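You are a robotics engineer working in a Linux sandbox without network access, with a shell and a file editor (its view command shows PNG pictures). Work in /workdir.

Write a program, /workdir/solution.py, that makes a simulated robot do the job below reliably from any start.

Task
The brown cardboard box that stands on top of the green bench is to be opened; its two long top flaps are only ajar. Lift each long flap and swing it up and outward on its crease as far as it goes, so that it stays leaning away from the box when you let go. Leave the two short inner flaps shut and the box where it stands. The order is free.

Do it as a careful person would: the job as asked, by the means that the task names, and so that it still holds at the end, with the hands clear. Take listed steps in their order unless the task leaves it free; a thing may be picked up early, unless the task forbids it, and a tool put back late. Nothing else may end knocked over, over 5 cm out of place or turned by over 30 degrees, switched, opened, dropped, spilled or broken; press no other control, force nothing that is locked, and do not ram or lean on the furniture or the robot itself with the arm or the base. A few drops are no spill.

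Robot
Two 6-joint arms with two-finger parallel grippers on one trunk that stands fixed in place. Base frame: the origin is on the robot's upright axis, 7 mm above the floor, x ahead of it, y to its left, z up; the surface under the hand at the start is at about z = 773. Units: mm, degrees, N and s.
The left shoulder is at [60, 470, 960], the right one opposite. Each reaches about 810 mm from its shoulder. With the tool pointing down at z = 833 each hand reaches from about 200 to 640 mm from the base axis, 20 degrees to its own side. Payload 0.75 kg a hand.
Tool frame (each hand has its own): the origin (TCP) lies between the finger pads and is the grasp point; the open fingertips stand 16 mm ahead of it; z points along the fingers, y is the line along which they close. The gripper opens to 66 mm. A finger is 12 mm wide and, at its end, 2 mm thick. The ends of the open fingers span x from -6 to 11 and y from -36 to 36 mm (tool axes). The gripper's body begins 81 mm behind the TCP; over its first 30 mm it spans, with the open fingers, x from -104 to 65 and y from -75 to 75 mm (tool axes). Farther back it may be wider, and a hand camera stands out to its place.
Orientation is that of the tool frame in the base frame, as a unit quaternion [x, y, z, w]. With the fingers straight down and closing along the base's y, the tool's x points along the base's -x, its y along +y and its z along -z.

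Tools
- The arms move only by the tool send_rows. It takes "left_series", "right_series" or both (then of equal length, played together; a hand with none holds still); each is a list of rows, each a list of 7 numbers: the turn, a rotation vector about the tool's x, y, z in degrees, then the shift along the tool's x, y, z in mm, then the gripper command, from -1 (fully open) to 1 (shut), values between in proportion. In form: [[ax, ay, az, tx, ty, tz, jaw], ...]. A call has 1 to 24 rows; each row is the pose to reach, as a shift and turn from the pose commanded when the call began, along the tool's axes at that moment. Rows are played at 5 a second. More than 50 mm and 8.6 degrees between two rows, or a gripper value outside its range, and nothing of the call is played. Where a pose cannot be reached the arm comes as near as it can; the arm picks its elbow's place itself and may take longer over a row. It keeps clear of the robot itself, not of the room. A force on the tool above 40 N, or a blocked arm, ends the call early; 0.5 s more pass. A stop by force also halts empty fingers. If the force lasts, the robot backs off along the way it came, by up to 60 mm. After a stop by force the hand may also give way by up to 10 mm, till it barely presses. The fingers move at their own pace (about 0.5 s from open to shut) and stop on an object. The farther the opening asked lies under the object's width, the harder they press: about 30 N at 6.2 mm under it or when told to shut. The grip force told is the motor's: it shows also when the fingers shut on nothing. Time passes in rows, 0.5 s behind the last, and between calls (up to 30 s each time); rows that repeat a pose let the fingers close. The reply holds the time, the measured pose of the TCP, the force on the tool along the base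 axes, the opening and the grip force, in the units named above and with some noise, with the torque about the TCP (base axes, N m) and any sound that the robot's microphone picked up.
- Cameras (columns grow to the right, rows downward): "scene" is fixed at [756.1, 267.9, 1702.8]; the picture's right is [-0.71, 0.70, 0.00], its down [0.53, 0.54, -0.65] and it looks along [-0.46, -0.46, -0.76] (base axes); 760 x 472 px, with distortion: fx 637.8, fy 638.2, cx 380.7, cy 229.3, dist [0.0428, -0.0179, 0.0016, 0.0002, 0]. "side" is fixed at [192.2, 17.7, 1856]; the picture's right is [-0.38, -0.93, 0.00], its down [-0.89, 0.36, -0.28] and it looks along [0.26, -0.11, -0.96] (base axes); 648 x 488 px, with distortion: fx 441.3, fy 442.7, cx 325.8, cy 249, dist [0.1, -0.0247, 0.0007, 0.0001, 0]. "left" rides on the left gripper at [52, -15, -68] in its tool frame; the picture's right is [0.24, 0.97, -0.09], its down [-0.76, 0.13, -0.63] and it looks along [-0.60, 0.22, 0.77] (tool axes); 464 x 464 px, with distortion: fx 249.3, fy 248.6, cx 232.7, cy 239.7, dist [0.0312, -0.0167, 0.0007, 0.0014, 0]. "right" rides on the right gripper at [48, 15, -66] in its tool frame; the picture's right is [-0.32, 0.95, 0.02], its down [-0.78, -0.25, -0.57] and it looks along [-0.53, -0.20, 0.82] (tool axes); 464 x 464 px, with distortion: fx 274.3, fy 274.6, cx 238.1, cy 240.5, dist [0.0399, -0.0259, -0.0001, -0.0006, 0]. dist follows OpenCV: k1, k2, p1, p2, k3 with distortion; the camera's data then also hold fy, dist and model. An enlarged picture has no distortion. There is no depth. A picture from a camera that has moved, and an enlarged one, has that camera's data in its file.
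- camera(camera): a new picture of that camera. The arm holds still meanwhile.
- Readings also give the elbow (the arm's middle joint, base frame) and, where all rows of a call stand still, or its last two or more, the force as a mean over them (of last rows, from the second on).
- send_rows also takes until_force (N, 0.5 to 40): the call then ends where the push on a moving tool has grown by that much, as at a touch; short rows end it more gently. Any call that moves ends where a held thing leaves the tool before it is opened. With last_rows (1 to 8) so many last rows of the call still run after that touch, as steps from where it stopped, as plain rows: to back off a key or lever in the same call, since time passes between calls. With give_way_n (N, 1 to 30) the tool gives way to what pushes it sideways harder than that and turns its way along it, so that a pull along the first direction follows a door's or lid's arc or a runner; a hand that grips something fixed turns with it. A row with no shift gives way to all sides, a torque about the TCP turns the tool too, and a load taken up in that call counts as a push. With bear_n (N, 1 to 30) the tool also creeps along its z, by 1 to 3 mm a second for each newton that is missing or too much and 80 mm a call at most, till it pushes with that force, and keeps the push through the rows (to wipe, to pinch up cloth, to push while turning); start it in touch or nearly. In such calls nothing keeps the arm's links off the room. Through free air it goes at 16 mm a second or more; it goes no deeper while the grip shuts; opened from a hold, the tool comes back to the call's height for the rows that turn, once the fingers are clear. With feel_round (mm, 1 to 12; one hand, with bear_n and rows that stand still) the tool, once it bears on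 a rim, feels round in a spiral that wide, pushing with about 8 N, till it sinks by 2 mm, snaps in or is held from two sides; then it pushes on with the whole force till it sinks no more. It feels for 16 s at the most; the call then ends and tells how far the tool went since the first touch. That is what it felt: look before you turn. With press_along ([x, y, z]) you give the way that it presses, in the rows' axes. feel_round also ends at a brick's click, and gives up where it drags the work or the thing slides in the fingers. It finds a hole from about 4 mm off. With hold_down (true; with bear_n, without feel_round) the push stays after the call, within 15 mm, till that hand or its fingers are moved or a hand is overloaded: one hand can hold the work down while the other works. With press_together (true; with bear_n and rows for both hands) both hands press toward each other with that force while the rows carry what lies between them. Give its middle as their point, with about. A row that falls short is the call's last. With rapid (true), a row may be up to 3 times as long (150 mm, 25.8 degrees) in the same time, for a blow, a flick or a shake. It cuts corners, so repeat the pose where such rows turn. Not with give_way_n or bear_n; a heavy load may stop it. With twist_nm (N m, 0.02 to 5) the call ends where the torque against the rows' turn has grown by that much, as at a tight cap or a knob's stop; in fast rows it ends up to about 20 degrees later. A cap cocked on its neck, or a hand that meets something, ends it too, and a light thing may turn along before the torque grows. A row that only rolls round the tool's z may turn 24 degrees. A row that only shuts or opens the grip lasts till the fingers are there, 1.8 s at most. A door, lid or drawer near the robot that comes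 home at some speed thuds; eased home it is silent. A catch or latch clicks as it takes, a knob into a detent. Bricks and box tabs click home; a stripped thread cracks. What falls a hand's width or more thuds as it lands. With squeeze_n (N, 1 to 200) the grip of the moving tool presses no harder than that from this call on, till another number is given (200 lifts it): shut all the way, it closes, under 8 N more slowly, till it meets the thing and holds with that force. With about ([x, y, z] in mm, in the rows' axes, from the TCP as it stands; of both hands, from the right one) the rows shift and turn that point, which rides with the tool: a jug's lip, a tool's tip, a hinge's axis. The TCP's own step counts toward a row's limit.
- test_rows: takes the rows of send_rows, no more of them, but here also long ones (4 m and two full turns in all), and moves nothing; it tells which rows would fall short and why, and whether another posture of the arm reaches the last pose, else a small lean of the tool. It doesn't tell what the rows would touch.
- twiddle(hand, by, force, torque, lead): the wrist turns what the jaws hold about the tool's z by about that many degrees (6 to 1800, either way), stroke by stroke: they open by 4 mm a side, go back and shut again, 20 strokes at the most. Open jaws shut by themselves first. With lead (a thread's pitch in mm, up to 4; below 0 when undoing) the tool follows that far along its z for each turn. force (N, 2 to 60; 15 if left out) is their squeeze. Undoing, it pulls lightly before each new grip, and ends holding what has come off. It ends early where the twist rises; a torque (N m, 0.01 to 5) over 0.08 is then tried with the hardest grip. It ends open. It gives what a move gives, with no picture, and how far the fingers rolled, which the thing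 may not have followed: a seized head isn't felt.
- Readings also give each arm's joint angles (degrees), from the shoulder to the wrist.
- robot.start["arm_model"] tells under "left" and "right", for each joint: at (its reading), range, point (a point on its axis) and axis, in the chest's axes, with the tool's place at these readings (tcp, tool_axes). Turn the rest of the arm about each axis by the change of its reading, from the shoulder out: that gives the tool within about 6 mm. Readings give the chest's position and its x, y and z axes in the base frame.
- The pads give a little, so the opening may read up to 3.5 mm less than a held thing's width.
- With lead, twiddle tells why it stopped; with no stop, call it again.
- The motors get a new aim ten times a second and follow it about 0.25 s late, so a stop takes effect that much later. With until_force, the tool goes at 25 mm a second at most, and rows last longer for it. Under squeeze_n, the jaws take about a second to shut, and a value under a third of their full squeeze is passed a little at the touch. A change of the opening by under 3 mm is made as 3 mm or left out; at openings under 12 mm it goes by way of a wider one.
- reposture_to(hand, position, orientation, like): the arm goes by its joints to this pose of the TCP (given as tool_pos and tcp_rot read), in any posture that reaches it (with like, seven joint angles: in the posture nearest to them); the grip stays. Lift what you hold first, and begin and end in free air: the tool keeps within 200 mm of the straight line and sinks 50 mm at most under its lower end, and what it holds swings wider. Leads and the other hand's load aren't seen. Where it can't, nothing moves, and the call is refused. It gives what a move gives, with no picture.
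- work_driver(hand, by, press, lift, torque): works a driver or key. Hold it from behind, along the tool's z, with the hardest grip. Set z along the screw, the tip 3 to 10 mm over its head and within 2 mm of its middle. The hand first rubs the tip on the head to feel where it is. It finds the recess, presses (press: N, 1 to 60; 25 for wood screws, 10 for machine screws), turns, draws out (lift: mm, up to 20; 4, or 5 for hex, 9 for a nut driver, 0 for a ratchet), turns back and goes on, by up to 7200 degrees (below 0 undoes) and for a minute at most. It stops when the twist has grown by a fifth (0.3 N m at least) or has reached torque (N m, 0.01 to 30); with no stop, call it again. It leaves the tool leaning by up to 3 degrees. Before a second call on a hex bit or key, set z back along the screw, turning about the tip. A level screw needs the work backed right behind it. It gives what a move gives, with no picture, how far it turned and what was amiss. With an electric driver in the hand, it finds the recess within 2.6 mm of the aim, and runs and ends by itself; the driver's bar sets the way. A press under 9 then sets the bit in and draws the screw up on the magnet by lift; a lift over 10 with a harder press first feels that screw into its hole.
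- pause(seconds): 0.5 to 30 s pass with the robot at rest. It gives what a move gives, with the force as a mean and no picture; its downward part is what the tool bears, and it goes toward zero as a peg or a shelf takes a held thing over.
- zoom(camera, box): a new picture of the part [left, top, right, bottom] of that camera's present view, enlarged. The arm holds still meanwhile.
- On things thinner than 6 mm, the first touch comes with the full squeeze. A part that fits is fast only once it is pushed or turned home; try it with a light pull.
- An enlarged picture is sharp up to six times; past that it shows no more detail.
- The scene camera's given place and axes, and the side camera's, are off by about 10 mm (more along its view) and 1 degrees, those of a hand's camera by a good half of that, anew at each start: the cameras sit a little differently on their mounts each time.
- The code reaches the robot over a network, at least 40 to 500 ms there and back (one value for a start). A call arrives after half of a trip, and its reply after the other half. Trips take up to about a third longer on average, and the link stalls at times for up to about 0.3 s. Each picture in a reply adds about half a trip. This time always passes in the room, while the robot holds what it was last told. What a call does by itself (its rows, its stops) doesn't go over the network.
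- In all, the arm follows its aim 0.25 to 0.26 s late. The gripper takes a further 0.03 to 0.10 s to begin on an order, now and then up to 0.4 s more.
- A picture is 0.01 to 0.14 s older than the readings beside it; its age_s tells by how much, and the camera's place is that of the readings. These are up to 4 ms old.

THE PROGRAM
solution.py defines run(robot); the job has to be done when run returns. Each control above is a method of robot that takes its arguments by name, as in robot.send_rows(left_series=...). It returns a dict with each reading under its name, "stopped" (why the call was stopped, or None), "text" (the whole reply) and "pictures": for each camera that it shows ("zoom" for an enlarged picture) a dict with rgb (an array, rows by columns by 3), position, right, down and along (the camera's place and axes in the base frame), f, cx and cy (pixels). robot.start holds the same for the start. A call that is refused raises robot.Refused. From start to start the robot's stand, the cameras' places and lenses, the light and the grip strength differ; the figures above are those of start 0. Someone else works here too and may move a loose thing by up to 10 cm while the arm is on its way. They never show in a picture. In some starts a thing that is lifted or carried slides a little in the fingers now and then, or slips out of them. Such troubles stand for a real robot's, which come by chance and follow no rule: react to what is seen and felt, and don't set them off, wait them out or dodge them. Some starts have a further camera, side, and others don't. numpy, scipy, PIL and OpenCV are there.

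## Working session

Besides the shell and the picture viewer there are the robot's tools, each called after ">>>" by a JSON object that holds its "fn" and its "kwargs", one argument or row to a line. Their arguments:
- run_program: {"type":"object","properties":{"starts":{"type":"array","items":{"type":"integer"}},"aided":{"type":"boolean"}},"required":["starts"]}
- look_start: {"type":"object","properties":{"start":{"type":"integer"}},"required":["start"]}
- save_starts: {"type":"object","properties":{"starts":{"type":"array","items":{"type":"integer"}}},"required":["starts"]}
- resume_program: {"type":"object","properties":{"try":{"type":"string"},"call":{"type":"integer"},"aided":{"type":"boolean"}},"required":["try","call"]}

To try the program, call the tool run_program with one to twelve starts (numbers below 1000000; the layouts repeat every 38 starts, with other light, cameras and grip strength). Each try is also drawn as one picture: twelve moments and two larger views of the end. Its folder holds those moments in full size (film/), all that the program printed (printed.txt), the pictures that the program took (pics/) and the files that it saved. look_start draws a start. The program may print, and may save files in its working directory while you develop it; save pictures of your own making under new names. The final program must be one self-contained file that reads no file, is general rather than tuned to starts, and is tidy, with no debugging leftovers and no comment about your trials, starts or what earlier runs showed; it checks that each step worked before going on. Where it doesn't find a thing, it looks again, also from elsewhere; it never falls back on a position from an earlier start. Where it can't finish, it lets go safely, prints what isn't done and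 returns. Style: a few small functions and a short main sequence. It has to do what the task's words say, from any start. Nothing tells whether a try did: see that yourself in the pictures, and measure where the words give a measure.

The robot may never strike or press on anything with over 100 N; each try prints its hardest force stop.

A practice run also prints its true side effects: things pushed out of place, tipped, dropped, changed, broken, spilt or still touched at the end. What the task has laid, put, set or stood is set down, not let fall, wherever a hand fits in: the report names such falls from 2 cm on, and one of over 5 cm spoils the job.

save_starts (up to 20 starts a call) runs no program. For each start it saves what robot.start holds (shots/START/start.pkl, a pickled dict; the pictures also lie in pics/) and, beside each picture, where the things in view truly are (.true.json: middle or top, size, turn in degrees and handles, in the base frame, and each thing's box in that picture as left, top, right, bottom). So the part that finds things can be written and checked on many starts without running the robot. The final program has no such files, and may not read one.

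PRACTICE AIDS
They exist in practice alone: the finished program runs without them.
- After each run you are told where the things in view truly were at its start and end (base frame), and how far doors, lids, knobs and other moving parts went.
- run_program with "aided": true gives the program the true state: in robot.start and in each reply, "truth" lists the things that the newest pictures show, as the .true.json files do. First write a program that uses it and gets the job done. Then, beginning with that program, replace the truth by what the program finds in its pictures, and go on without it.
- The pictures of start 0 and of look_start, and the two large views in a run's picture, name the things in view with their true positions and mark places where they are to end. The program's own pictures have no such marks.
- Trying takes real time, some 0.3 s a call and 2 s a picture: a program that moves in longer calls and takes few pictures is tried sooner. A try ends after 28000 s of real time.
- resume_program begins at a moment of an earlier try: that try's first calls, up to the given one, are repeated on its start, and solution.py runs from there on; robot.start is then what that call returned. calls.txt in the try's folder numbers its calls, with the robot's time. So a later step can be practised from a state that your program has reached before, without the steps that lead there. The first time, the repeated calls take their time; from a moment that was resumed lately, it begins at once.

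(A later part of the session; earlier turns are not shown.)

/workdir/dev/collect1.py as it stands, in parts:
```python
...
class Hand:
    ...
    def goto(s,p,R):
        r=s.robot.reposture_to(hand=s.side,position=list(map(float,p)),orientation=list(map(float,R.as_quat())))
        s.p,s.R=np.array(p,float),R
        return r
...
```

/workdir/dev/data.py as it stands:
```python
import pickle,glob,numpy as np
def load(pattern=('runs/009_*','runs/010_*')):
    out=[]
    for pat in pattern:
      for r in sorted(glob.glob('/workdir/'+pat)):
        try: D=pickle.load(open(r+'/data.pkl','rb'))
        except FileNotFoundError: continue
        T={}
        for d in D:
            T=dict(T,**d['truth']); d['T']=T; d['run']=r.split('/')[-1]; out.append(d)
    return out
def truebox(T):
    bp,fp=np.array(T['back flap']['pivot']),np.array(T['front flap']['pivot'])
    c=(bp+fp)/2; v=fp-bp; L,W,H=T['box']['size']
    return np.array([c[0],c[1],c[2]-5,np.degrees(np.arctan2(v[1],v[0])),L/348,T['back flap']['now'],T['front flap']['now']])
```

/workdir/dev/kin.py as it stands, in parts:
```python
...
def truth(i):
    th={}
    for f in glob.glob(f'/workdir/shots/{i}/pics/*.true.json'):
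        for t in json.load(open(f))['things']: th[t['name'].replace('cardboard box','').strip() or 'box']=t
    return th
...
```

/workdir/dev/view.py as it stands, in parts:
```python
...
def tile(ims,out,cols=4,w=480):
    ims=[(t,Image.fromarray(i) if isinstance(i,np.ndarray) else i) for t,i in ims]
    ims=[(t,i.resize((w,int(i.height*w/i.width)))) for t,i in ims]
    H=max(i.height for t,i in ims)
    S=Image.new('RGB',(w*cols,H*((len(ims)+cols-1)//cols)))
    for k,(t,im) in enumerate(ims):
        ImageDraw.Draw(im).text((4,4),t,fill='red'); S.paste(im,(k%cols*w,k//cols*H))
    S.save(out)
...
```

View /workdir/dev/a.png

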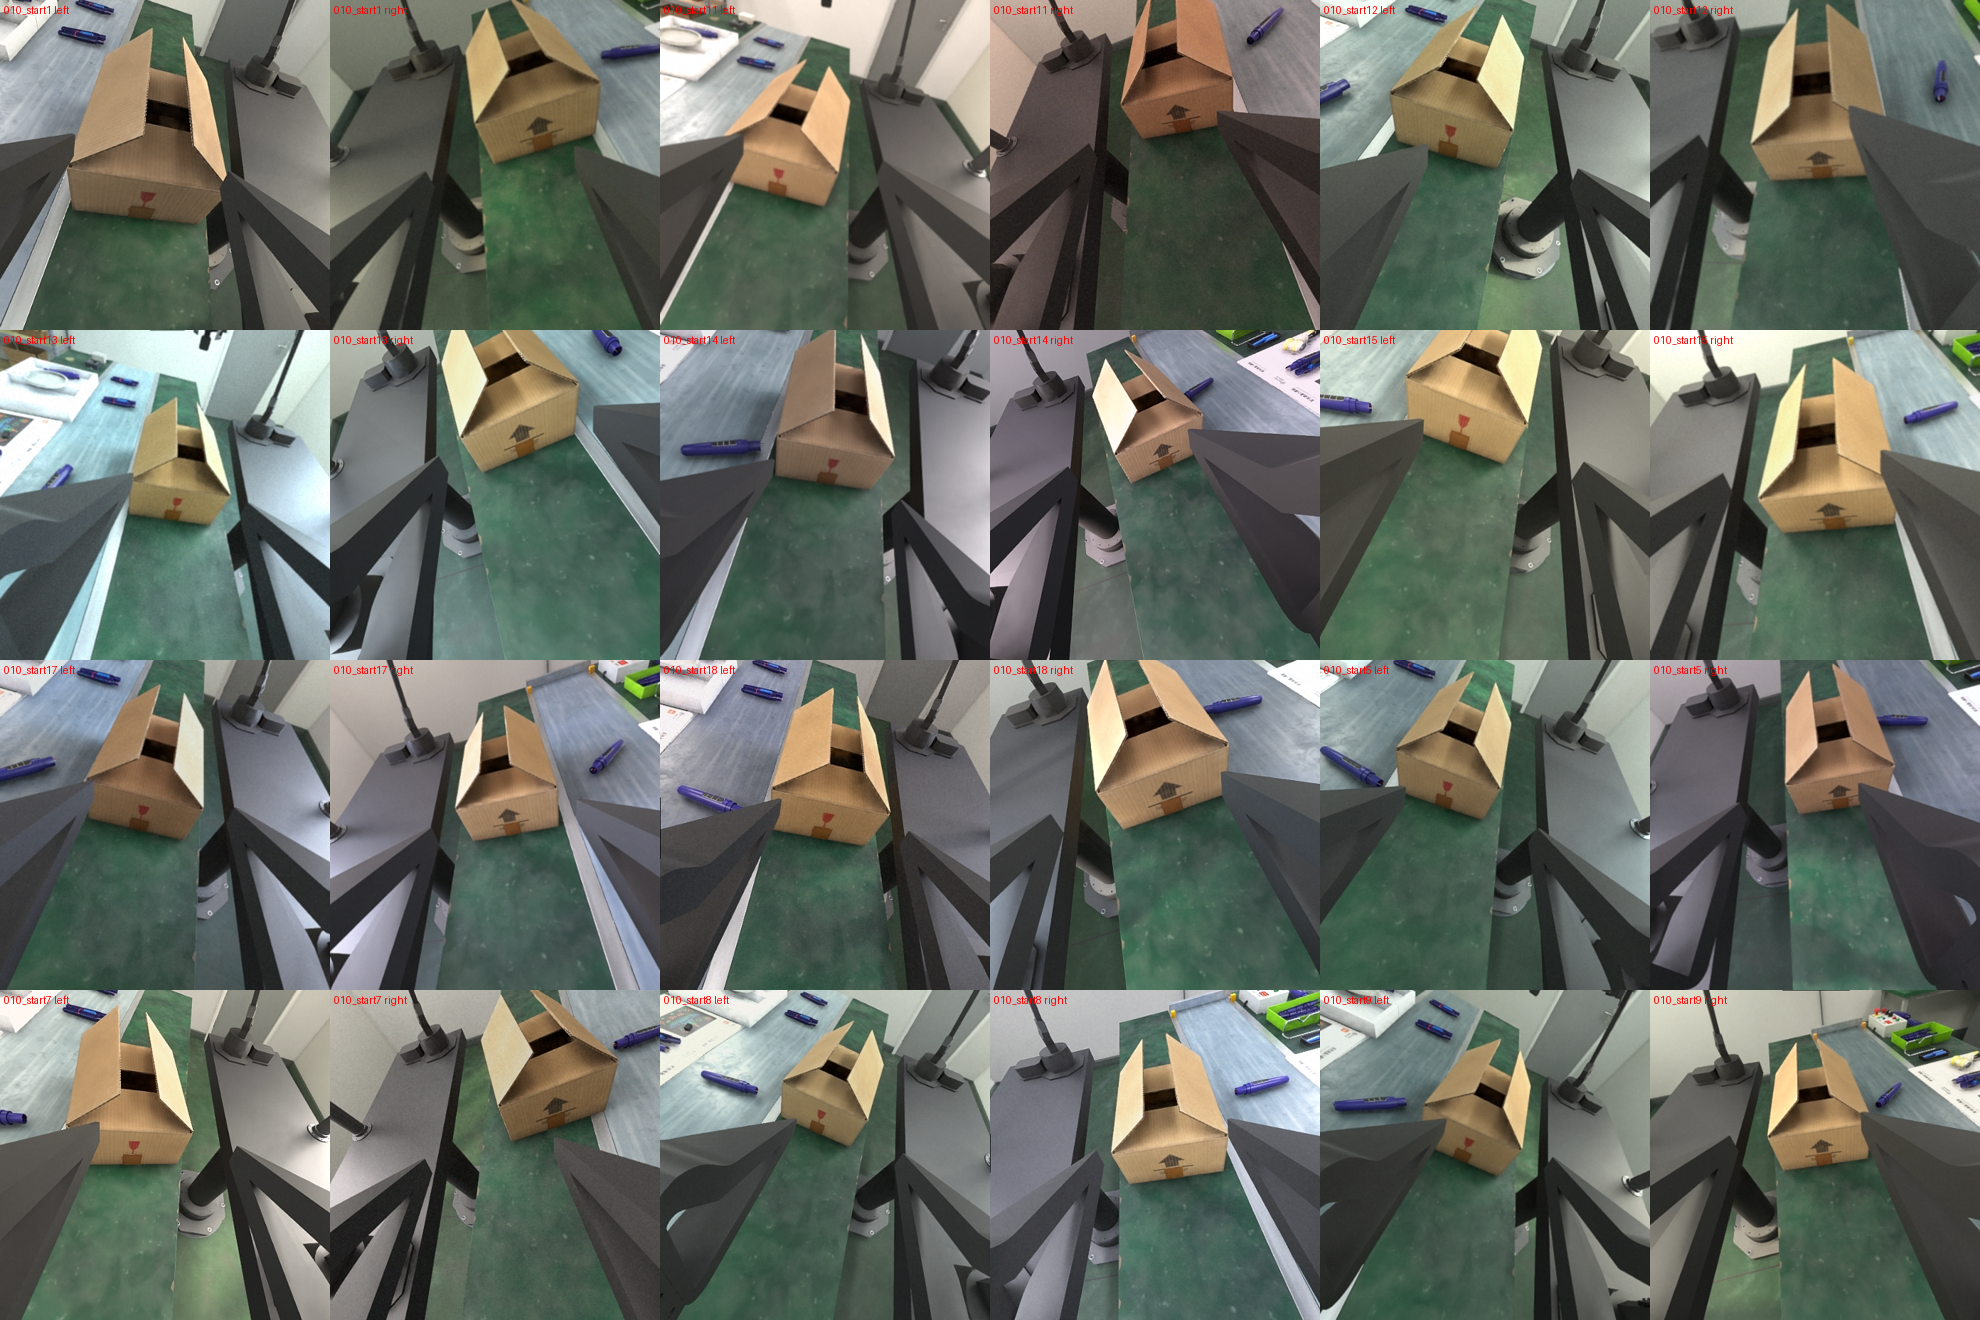

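```bash
cd /workdir && python3 - <<'E'
s=open('dev/data.py').read()
s=s.replace("        T={}\n","        T=truth(int(r.split('start')[-1])%38); T['box']=dict(T['box'])\n").replace("import pickle","from kin import truth\nimport pickle")
open('dev/data.py','w').write(s)
E
cat > dev/col.py <<'E'
import sys; sys.path.insert(0,'/workdir/dev')
from data import *; from view import tile
import cv2
def cardness(rgb):
    r,g,b=np.moveaxis(cv2.GaussianBlur(rgb,(0,0),0.8).astype(np.float32)+8,2,0)
    warm=np.minimum((r-b)/r-0.17, 2*((r-g)/r+0.06))
    return np.clip(warm/0.08,-1,1)
if __name__=='__main__':
    D=load()
    for d in D:
        if d['tag']=='ajar': print(d['run'],np.round(truebox(d['T']),2),np.round(np.array(d['T']['box']['size'])/truebox(d['T'])[4],1),list(d['pics']))
    ims=[]
    for d in D:
        if d['tag'] in('done','front flap done'):
            for c in sys.argv[1:]:
                im=d['pics'][c]['rgb']; k=cardness(im)
                ims+=[(d['run'],im),('',np.dstack([(k*127+128).astype(np.uint8)]*3))]
    tile(ims,'/workdir/dev/a.png',8,250)
E
python3 dev/col.py left right
```

```text
009_start0 [502.5  -71.   910.   -10.39   0.97 -48.2  -48.2 ] [348.  267.2 141.9] ['left', 'right', 'scene', 'side']
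009_start10 [474.   111.5  930.    -5.75   1.02 -48.3  -48.3 ] [348.  267.8 141.7] ['left', 'right', 'scene', 'side']
009_start16 [465.    81.5  922.    -5.96   1.06 -48.4  -48.4 ] [348.  268.1 142. ] ['left', 'right', 'scene', 'side']
009_start2 [470.5  -23.5  909.    26.46   0.95 -48.1  -48.1 ] [348.  268.7 141.7] ['left', 'right', 'scene', 'side']
010_start1 [449.5   90.   934.     7.7    1.07 -48.5  -48.4 ] [348.  268.  141.4] ['left', 'right', 'scene', 'side']
010_start11 [473.    37.   929.    -8.32   0.99 -48.2  -48.2 ] [348.  267.5 141.8] ['left', 'right', 'scene', 'side']
010_start12 [481.5  -56.5  915.    -5.39   1.01 -48.2  -48.2 ] [348.  267.9 141.4] ['left', 'right', 'scene', 'side']
010_start13 [448.5   16.5  928.     7.21   0.99 -48.2  -48.2 ] [348.  268.5 141.8] ['left', 'right', 'scene', 'side']
010_start14 [461.5   13.5  920.    10.77   0.95 -48.1  -48.1 ] [348.  268.1 141.9] ['left', 'right', 'scene', 'side']
010_start15 [455.5  -73.5  917.    -6.57   1.03 -48.3  -48.3 ] [348.  268.1 142.3] ['left', 'right', 'scene', 'side']
010_start17 [434.    35.   917.    -2.29   0.95 -48.1  -48.1 ] [348.  267.9 141.3] ['left', 'right', 'scene', 'side']
010_start18 [436.5    2.5  935.     5.65   1.04 -48.3  -48.3 ] [348.  268.  141.7] ['left', 'right', 'scene', 'side']
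010_start5 [495.5  -26.5  916.    -1.13   0.96 -48.1  -48.1 ] [348.  268.6 142.1] ['left', 'right', 'scene', 'side']
010_start7 [497.    46.5  922.     9.39   1.   -48.2  -48.2 ] [348. 268. 142.] ['left', 'right', 'scene', 'side']
010_start8 [473.5  -51.5  919.    -5.11   0.98 -48.2  -48.2 ] [348.  268.2 142.3] ['left', 'right', 'scene', 'side']
010_start9 [466.    10.   930.     0.     1.01 -48.2  -48.2 ] [348.  268.1 142. ] ['left', 'right', 'scene', 'side']
```

View /workdir/dev/a.png

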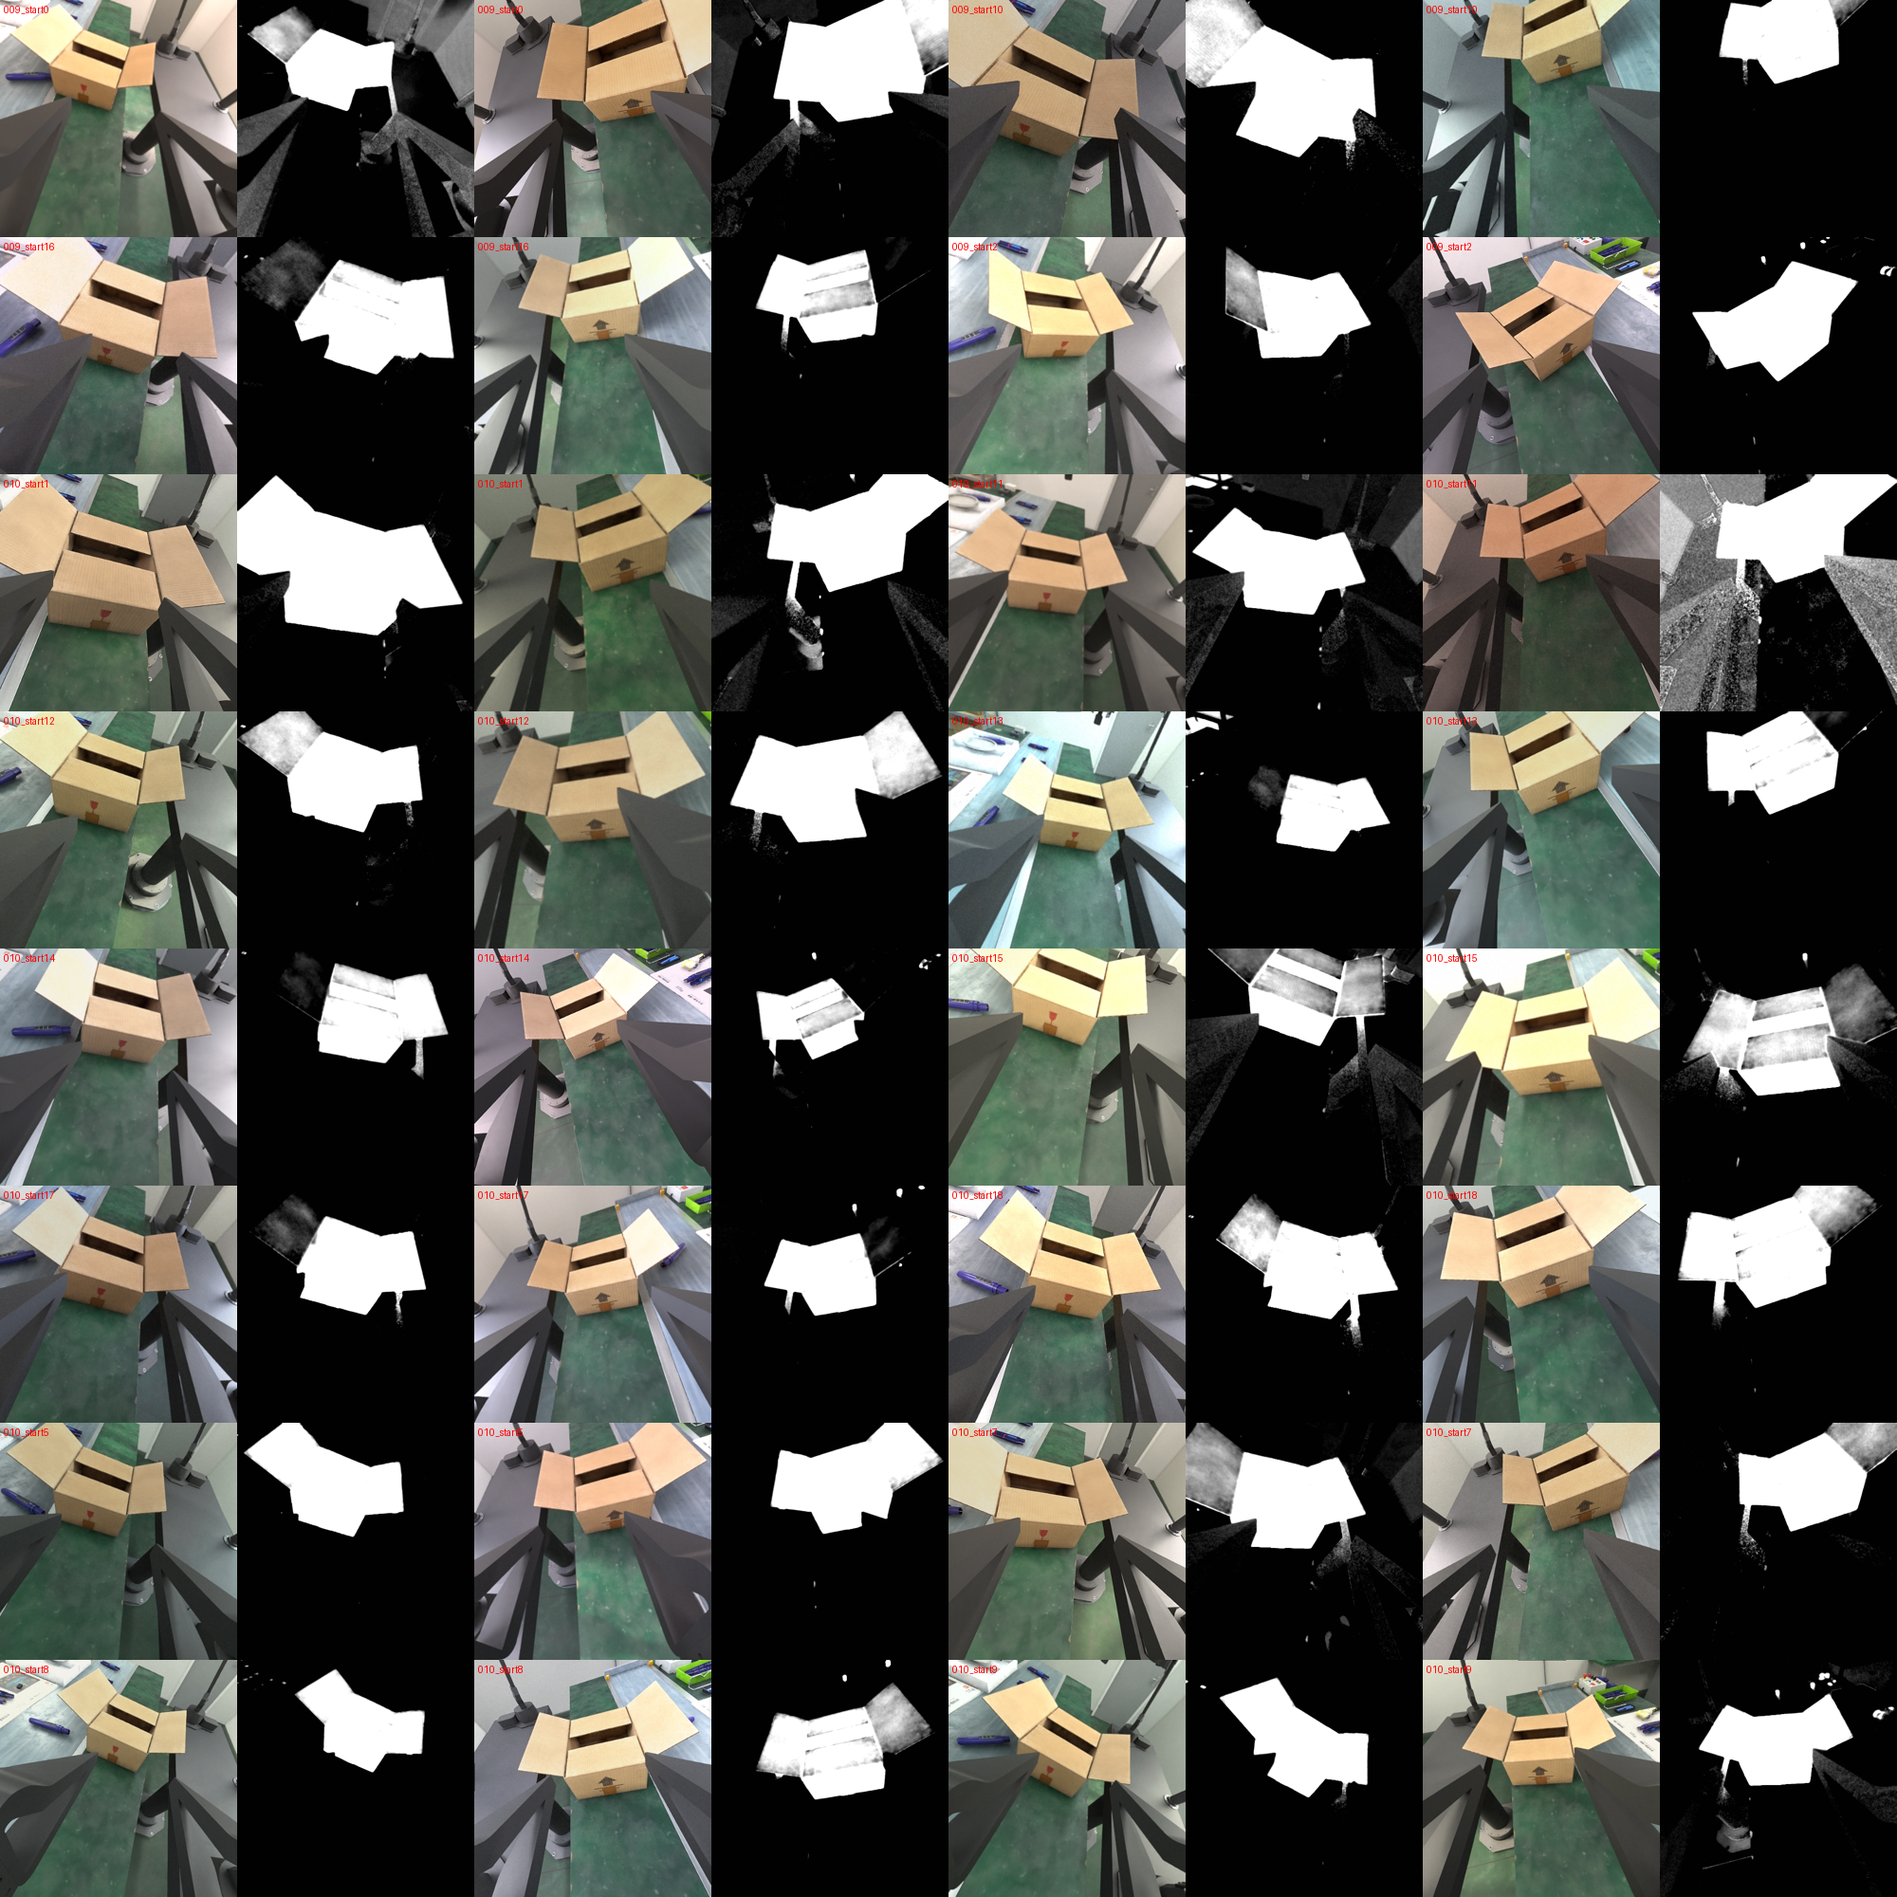

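```bash
cd /workdir && cat > dev/vis.py <<'E'
import cv2
import numpy as np
from scipy.spatial.transform import Rotation

UP = np.array([0.0, 0.0, 1.0])
SIZE = np.array([268.0, 348.0, 142.0])    # the carton's width, length and height at scale 1
X, Y, Z, YAW, SCALE, BACK, FRONT = range(7)

def unit(v):
    return v / np.linalg.norm(v, axis=-1, keepdims=True)

def axes(box):
    c, s = np.cos(np.radians(box[YAW])), np.sin(np.radians(box[YAW]))
    return np.array([[c, s, 0], [-s, c, 0], UP])

def corners(box):
    """Ten points at either end of the carton: foot, rim, crease, flap edge and inner flap edge, back and front."""
    w, l, h = SIZE * box[SCALE] * [0.5, 0.5, 1]
    half = []
    for out, angle in ((-1, np.radians(box[BACK])), (1, np.radians(box[FRONT]))):
        edge = [out * (w - 1.5 + (w - 3) * np.sin(angle)), l, 5 + (w - 3) * np.cos(angle)]
        half += [[out * w, l, -h], [out * w, l, 1], [out * (w - 1.5), l, 5], edge, [out * (w - 4), l - w, 2]]
    return box[:3] + np.vstack([half, np.array(half) * [1, -1, 1]]) @ axes(box)

FACES = np.array([(0, 1, 5), (10, 11, 15), (0, 1, 10), (5, 6, 15), (1, 6, 11), (2, 3, 12), (7, 8, 17)])
END_EDGES = [(0, 1), (5, 6), (0, 5), (1, 6), (2, 3), (7, 8), (4, 9)]
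EDGES = END_EDGES + [(a + 10, b + 10) for a, b in END_EDGES] + [(a, a + 10) for a in (0, 1, 3, 5, 6, 8)]
STEPS = np.linspace(0.07, 0.93, 12)
EYE = np.eye(20)
POINTS = np.array([EYE[a] * (1 - t) + EYE[b] * t for a, b in EDGES for t in STEPS])
TANGENTS = np.array([EYE[b] - EYE[a] for a, b in EDGES for t in STEPS])

def depth_of(points, origin, rays):
    """How many ray lengths away each ray meets the carton (inf where it misses)."""
    p = points[FACES[:, 0]]
    u, v = points[FACES[:, 1]] - p, points[FACES[:, 2]] - p
    normal = np.cross(u, v)
    t = ((p - origin) * normal).sum(1) / (rays @ normal.T + 1e-9)
    hit = origin + t[..., None] * rays[:, None] - p
    a, b = (hit * u).sum(2) / (u * u).sum(1), (hit * v).sum(2) / (v * v).sum(1)
    return np.where((t > 0) & (abs(a - 0.5) <= 0.5) & (abs(b - 0.5) <= 0.5), t, np.inf).min(1)

def cardboard(rgb):
    r, g, b = np.moveaxis(rgb + 8, 2, 0)
    warm = (r - b) / r
    grey = (abs(r - g) < 0.12 * r) & (abs(warm) < 0.25) & (r < 230)
    warm = warm - np.median(warm[grey]) * np.interp(r, [200, 263], [1, 0.3])
    full = np.interp(r, [40, 70, 200, 263], [0.6, 0.36, 0.3, 0.08])
    return (np.clip(np.minimum(warm / full - 0.3, 8 * ((r - g) / r + 0.08)) * 2, 0, 1)).astype(np.float32)

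class View:
    def __init__(self, name, pic):
        self.name = name
        self.focal = np.array([pic["f"], pic.get("fy", pic["f"])])
        self.centre = np.array([pic["cx"], pic["cy"]])
        self.origin = np.array(pic["position"], float)
        self.basis = Rotation.from_matrix(np.array([pic["right"], pic["down"], pic["along"]], float)).as_matrix()
        self.doubt = np.repeat([10.0, 3.5] if name in ("left", "right") else [8.0, 0.8], 3)
        lens = np.diag([*self.focal, 1.0]); lens[:2, 2] = self.centre
        self.size = pic["rgb"].shape[1::-1]
        maps = cv2.initUndistortRectifyMap(lens, np.array(pic.get("dist", [0.0] * 5)), None, lens, self.size, cv2.CV_32FC1)
        rgb = cv2.GaussianBlur(np.asarray(pic["rgb"], np.float32), (0, 0), 0.7)
        self.image = cv2.remap(np.dstack([rgb, cardboard(rgb)]), *maps, cv2.INTER_LINEAR, borderValue=[np.nan] * 4)

    def pose(self, error):
        return self.origin + error[:3], self.basis @ cv2.Rodrigues(np.radians(error[3:]))[0]

    def project(self, points, error):
        origin, basis = self.pose(error)
        local = (points - origin) @ basis.T
        return local[:, :2] / np.maximum(local[:, 2:], 1) * self.focal + self.centre

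    def rays(self, pixels, error):
        return np.c_[(pixels - self.centre) / self.focal, np.ones(len(pixels))] @ self.pose(error)[1]

    def match(self, box, error, reach):
        """Seek each visible edge point of the carton across its edge, up to reach pixels away."""
        pts, origin = corners(box), self.pose(error)[0]
        spots = POINTS @ pts
        pixel = self.project(spots, error)
        along = unit(self.project(spots + 0.01 * TANGENTS @ pts, error) - pixel + 1e-9)
        normal = along[:, ::-1] * [1, -1]
        ahead, behind = (np.isfinite(depth_of(pts, origin, self.rays(pixel + s * normal, error))) for s in (3, -3))
        inward = ahead.astype(float) - behind
        seen = (depth_of(pts, origin, spots - origin) > 0.98) & (abs(pixel / self.size - 0.5) < 0.49).all(1)
        if reach > 8:
            seen &= inward != 0
        index = np.flatnonzero(seen)
        if not len(index):
            return index, *np.zeros((2, 0, 2)), np.zeros(0)
        pixel, normal, along, inward = pixel[index], normal[index], along[index], inward[index, None]
        width = max(2, reach // 2)
        offsets = np.arange(-reach - width + 0.5, reach + width)
        line = pixel[:, None] + offsets[:, None] * normal[:, None]
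        profile = np.mean([cv2.remap(self.image, (line + s * along[:, None]).astype(np.float32), None, cv2.INTER_LINEAR,
                                     borderValue=[np.nan] * 4) for s in (-2, 0, 2)], 0)
        valid = np.isfinite(profile[..., :1])
        total, count = (np.cumsum(np.pad(a, ((0, 0), (1, 0), (0, 0))), 1) for a in (np.nan_to_num(profile), valid))
        mean = (total[:, width:] - total[:, :-width]) / np.maximum(count[:, width:] - count[:, :-width], 1e-6)
        ok = (count[:, width:] - count[:, :-width])[..., 0] >= 2
        before, after = mean[:, :-width], mean[:, width:]
        step = after - before
        contrast = np.linalg.norm(step[..., :3], axis=2) / (np.linalg.norm(after[..., :3] + before[..., :3], axis=2) / 2 + 60)
        inside = np.where(inward > 0, after[..., 3], np.where(inward < 0, before[..., 3], np.maximum(after[..., 3], before[..., 3])))
        score = 0.5 * inward * step[..., 3] + (reach <= 8) * contrast * (0.3 + 0.7 * inside) * 1.5
        score = score * ok[:, :-width] * ok[:, width:]
        shifts = np.arange(-reach, reach + 1)
        best = np.argmax((score * (1 - 0.4 * (shifts / reach) ** 2))[:, 1:-1], 1) + 1
        lo, peak, hi = (score[np.arange(len(index)), best + k] for k in (-1, 0, 1))
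        shift = shifts[best] + np.clip((hi - lo) / np.maximum(2 * (2 * peak - lo - hi), 1e-6), -0.5, 0.5)
        return index, pixel + shift[:, None] * normal, normal, np.clip(peak / 0.3, 0, 1)


def refine(box, views, errors, prior, doubt, reaches):
    """Fit the carton and the cameras' errors to the edges in the views; gives them with each view's share of matched edges."""
    state = np.concatenate([box, *errors])
    mean = np.concatenate([prior, np.zeros(6 * len(views))])
    sigma = np.concatenate([doubt, *(v.doubt for v in views)])
    delta = np.r_[1, 1, 1, 0.1, 0.002, 0.2, 0.2, 1, 1, 1, 0.05, 0.05, 0.05]
    for reach in reaches:
        rows, misses, weights, owner = [], [], [], []
        for k, view in enumerate(views):
            own = np.r_[0:7, 7 + 6 * k:13 + 6 * k]
            index, found, normal, weight = view.match(state[:7], state[own][7:], reach)
            miss = lambda s: ((found - view.project(POINTS[index] @ corners(s[:7]), s[7:])) * normal).sum(1)
            here = miss(state[own])
            slope = np.zeros((len(index), len(state)))
            slope[:, own] = np.array([here - miss(state[own] + d) for d in np.diag(delta)]).T / delta
            rows.append(slope), misses.append(here), weights.append(weight), owner.append(np.full(len(index), k))
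        slope, miss, weight, owner = map(np.concatenate, (rows, misses, weights, owner))
        step, spread = np.zeros(len(state)), reach / 4
        for k in range(5):
            w = weight / (1 + ((miss - slope @ step) / (spread * (2 if k < 2 else 1))) ** 2) ** 2 / (2 * spread) ** 2
            step = np.linalg.solve(slope.T @ (slope * w[:, None]) + np.diag(sigma ** -2.0),
                                   slope.T @ (w * miss) + (mean - state) / sigma ** 2)
        state = state + step
    good = weight * np.exp(-0.5 * ((miss - slope @ step) / 1.2) ** 2)
    share = np.bincount(owner, good, len(views)) / (np.bincount(owner, minlength=len(views)) + 5)
    return state[:7], state[7:].reshape(-1, 6), share
E
cat > dev/t1.py <<'E'
import sys,time; sys.path.insert(0,'/workdir/dev')
from data import *; from view import tile; from vis import *
def draw(v,box,err,z=1,crop=False):
    im=np.nan_to_num(v.image[...,:3]).clip(0,255).astype(np.uint8)
    im=cv2.resize(im,None,fx=z,fy=z,interpolation=cv2.INTER_CUBIC)
    idx,found,n,w=v.match(box,err,3)
    px=v.project(POINTS[idx]@corners(box),err)
    for p,f,ww in zip(px,found,w):
        cv2.circle(im,tuple(np.round(((p+.5)*z-.5)*16).astype(int)),20,(0,0,255),-1,cv2.LINE_AA,4)
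        if z>1: cv2.circle(im,tuple(np.round(((f+.5)*z-.5)*16).astype(int)),16,(255,int(255*(1-ww)),0),-1,cv2.LINE_AA,4)
    if crop and len(px):
        a=np.maximum((px.min(0)-15)*z,0).astype(int); b=((px.max(0)+15)*z).astype(int); im=im[a[1]:b[1],a[0]:b[0]]
    return im
if __name__=='__main__':
    D=load(); E={}; t=time.time(); out=[]
    for d in D:
        if not(d['tag'] in('ajar','done','front flap done') or 'ready' in d['tag']): continue
        tb=truebox(d['T']); V=[View(c,p) for c,p in d['pics'].items()]
        b,e,s=refine(tb,V,np.zeros((len(V),6)),tb,np.r_[.5,.5,.5,.2,.002,10,10],[40,40,28,20,14,10,8,6,4,3,3,3])
        print(d['run'],d['tag'],np.round(b-tb,1)[5:],np.round(s,2))
        for v,x in zip(V,e): E.setdefault((v.name if v.name in('scene','side') else 'hand',),[]).append(x)
        out.append((d['run'],d['tag'],b,dict(zip(d['pics'],e))))
    for k,x in E.items(): print(k,np.round(np.mean(x,0),1),np.round(np.std(x,0),1))
    print(time.time()-t); pickle.dump(out,open('/workdir/dev/fits.pkl','wb'))
E
python3 dev/t1.py
```

```text
009_start0 ajar [-0.5 -0.8] [0.79 0.71 0.78 0.75]
009_start0 back flap ready [-0.5 -0.9] [0.79 0.78 0.53]
009_start0 front flap ready [-0.5  0.4] [0.78 0.75 0.55]
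009_start0 front flap done [0.6 1. ] [0.77 0.76 0.75 0.77]
009_start10 ajar [-0.1 -1. ] [0.62 0.77 0.73 0.82]
009_start10 back flap ready [ 0.1 -1.4] [0.62 0.73 0.53]
009_start10 front flap ready [-0.2 -1.4] [0.83 0.74 0.3 ]
009_start10 front flap done [0.  1.7] [0.66 0.81 0.77 0.77]
009_start16 ajar [-0.3 -0.8] [0.73 0.77 0.73 0.48]
009_start16 back flap ready [ 0.  -0.8] [0.72 0.73 0.6 ]
009_start16 front flap ready [-0.  -0.3] [0.8  0.72 0.67]
009_start16 front flap done [-0.4 -0.8] [0.71 0.82 0.71 0.37]
009_start2 ajar [-0.8  1.1] [0.74 0.73 0.72 0.69]
009_start2 back flap ready [ 0.5 -1.1] [0.77 0.79 0.6 ]
009_start2 front flap ready [-0.5  1.3] [0.76 0.7  0.68]
009_start2 front flap done [0.4 0.4] [0.76 0.79 0.75 0.74]
010_start1 ajar [-0.6  0.3] [0.75 0.76 0.79 0.74]
010_start1 back flap ready [-0.2  0. ] [0.75 0.7  0.74 0.63]
010_start1 front flap ready [-0.   0.2] [0.74 0.79 0.73 0.71]
010_start1 done [-0.3 -1.5] [0.71 0.79 0.79 0.62]
010_start11 ajar [-0.2 -0.4] [0.72 0.75 0.65 0.81]
010_start11 back flap ready [ 0.1 -1.2] [0.72 0.65 0.81 0.67]
010_start11 front flap ready [ 0.3 -0.7] [0.71 0.7  0.77 0.63]
010_start11 done [-0.2  1.4] [0.75 0.79 0.78 0.77]
010_start12 ajar [-0.8 -0.4] [0.8  0.65 0.82 0.62]
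010_start12 back flap ready [-1.  -0.4] [0.67 0.82 0.62 0.54]
010_start12 front flap ready [0.9 0.3] [0.77 0.78 0.71 0.54]
010_start12 done [ 0.8 -2.4] [0.83 0.67 0.74 0.68]
010_start13 ajar [-0.1 -0.5] [0.78 0.79 0.77 0.75]
010_start13 back flap ready [-0.3 -0.3] [0.78 0.76 0.75 0.61]
010_start13 front flap ready [-1.2  1.4] [0.84 0.77 0.68 0.71]
010_start13 done [-1.2 -1.4] [0.78 0.85 0.74 0.66]
010_start14 ajar [-0.4 -1.1] [0.79 0.78 0.71 0.82]
010_start14 back flap ready [-0.1 -1.1] [0.79 0.71 0.81 0.6 ]
010_start14 front flap ready [1.1 0.6] [0.77 0.68 0.81 0.67]
010_start14 done [ 0. -1.] [0.76 0.77 0.73 0.74]
010_start15 ajar [-0.4  0.6] [0.78 0.72 0.68 0.75]
010_start15 back flap ready [-0.5  0.2] [0.73 0.68 0.74 0.69]
010_start15 front flap ready [ 1.5 -0.4] [0.74 0.68 0.67 0.59]
010_start15 done [-0.1  0.9] [0.74 0.67 0.48 0.6 ]
010_start17 ajar [-0.6 -1. ] [0.75 0.81 0.8  0.74]
010_start17 back flap ready [-0.5 -1.2] [0.81 0.8  0.74 0.66]
010_start17 front flap ready [ 0.7 -0.8] [0.83 0.76 0.71 0.68]
010_start17 done [-0.5  0.9] [0.73 0.82 0.77 0.67]
010_start18 ajar [-0.  -0.6] [0.76 0.72 0.75 0.73]
010_start18 back flap ready [-0.1 -0.5] [0.77 0.74 0.73 0.39]
010_start18 front flap ready [0.4 0.5] [0.77 0.7  0.7  0.63]
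010_start18 done [-0.6 -0.7] [0.8  0.66 0.74 0.75]
010_start5 ajar [-0.4  0.2] [0.81 0.76 0.77 0.72]
010_start5 back flap ready [-0.4 -0.5] [0.75 0.78 0.72 0.49]
010_start5 front flap ready [ 0.1 -0.1] [0.82 0.78 0.7  0.66]
010_start5 done [-0.3 -0.8] [0.84 0.83 0.77 0.73]
010_start7 ajar [-0.4  0.1] [0.77 0.77 0.78 0.76]
010_start7 back flap ready [ 0.6 -0.7] [0.78 0.77 0.76 0.67]
010_start7 front flap ready [-0.  -0.5] [0.78 0.77 0.68 0.64]
010_start7 done [-1.3  3.3] [0.7  0.7  0.8  0.68]
010_start8 ajar [-0.6  0.3] [0.84 0.83 0.7  0.66]
010_start8 back flap ready [-0.2  0.4] [0.82 0.69 0.66 0.65]
010_start8 front flap ready [0.1 0.2] [0.84 0.69 0.65 0.68]
010_start8 done [-0.3  1.2] [0.85 0.8  0.78 0.68]
010_start9 ajar [-0.9 -0.3] [0.75 0.75 0.79 0.76]
010_start9 back flap ready [-0.7 -0.5] [0.74 0.78 0.75 0.63]
010_start9 front flap ready [-0.2  0.3] [0.77 0.73 0.61 0.66]
010_start9 done [-0.8  0.4] [0.8  0.85 0.77 0.7 ]
('hand',) [-0.4  2.4 -2.2  0.3 -0.2 -0.4] [ 5.1 10.1  8.2  3.1  2.2  1.9]
('scene',) [ 1.5 -0.4  1.9  0.  -0.1  0. ] [5.3 4.2 6.9 0.6 0.6 0.6]
('side',) [-1.3  1.1  3.6  0.1 -0.  -0.1] [2.9 3.6 5.2 0.3 0.3 0.4]
10.51580262184143
```

```bash
cd /workdir && cat > dev/t2.py <<'E'
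from t1 import *
D=load(); F={(r,t):(b,e) for r,t,b,e in pickle.load(open('/workdir/dev/fits.pkl','rb'))}
ims=[]
for d in D:
    if (d['run'],d['tag']) in[('010_start7','done'),('010_start7','front flap ready')]:
        b,e=F[d['run'],d['tag']]
        for c,p in d['pics'].items():
            if d['tag']=='done' or c in(d['work'],'scene'): ims.append((c,draw(View(c,p),truebox(d['T']),e[c],4,True)))
tile(ims,'/workdir/dev/a.png',2,950)
E
cd dev && python3 t2.py
```

```text
(no output)
```

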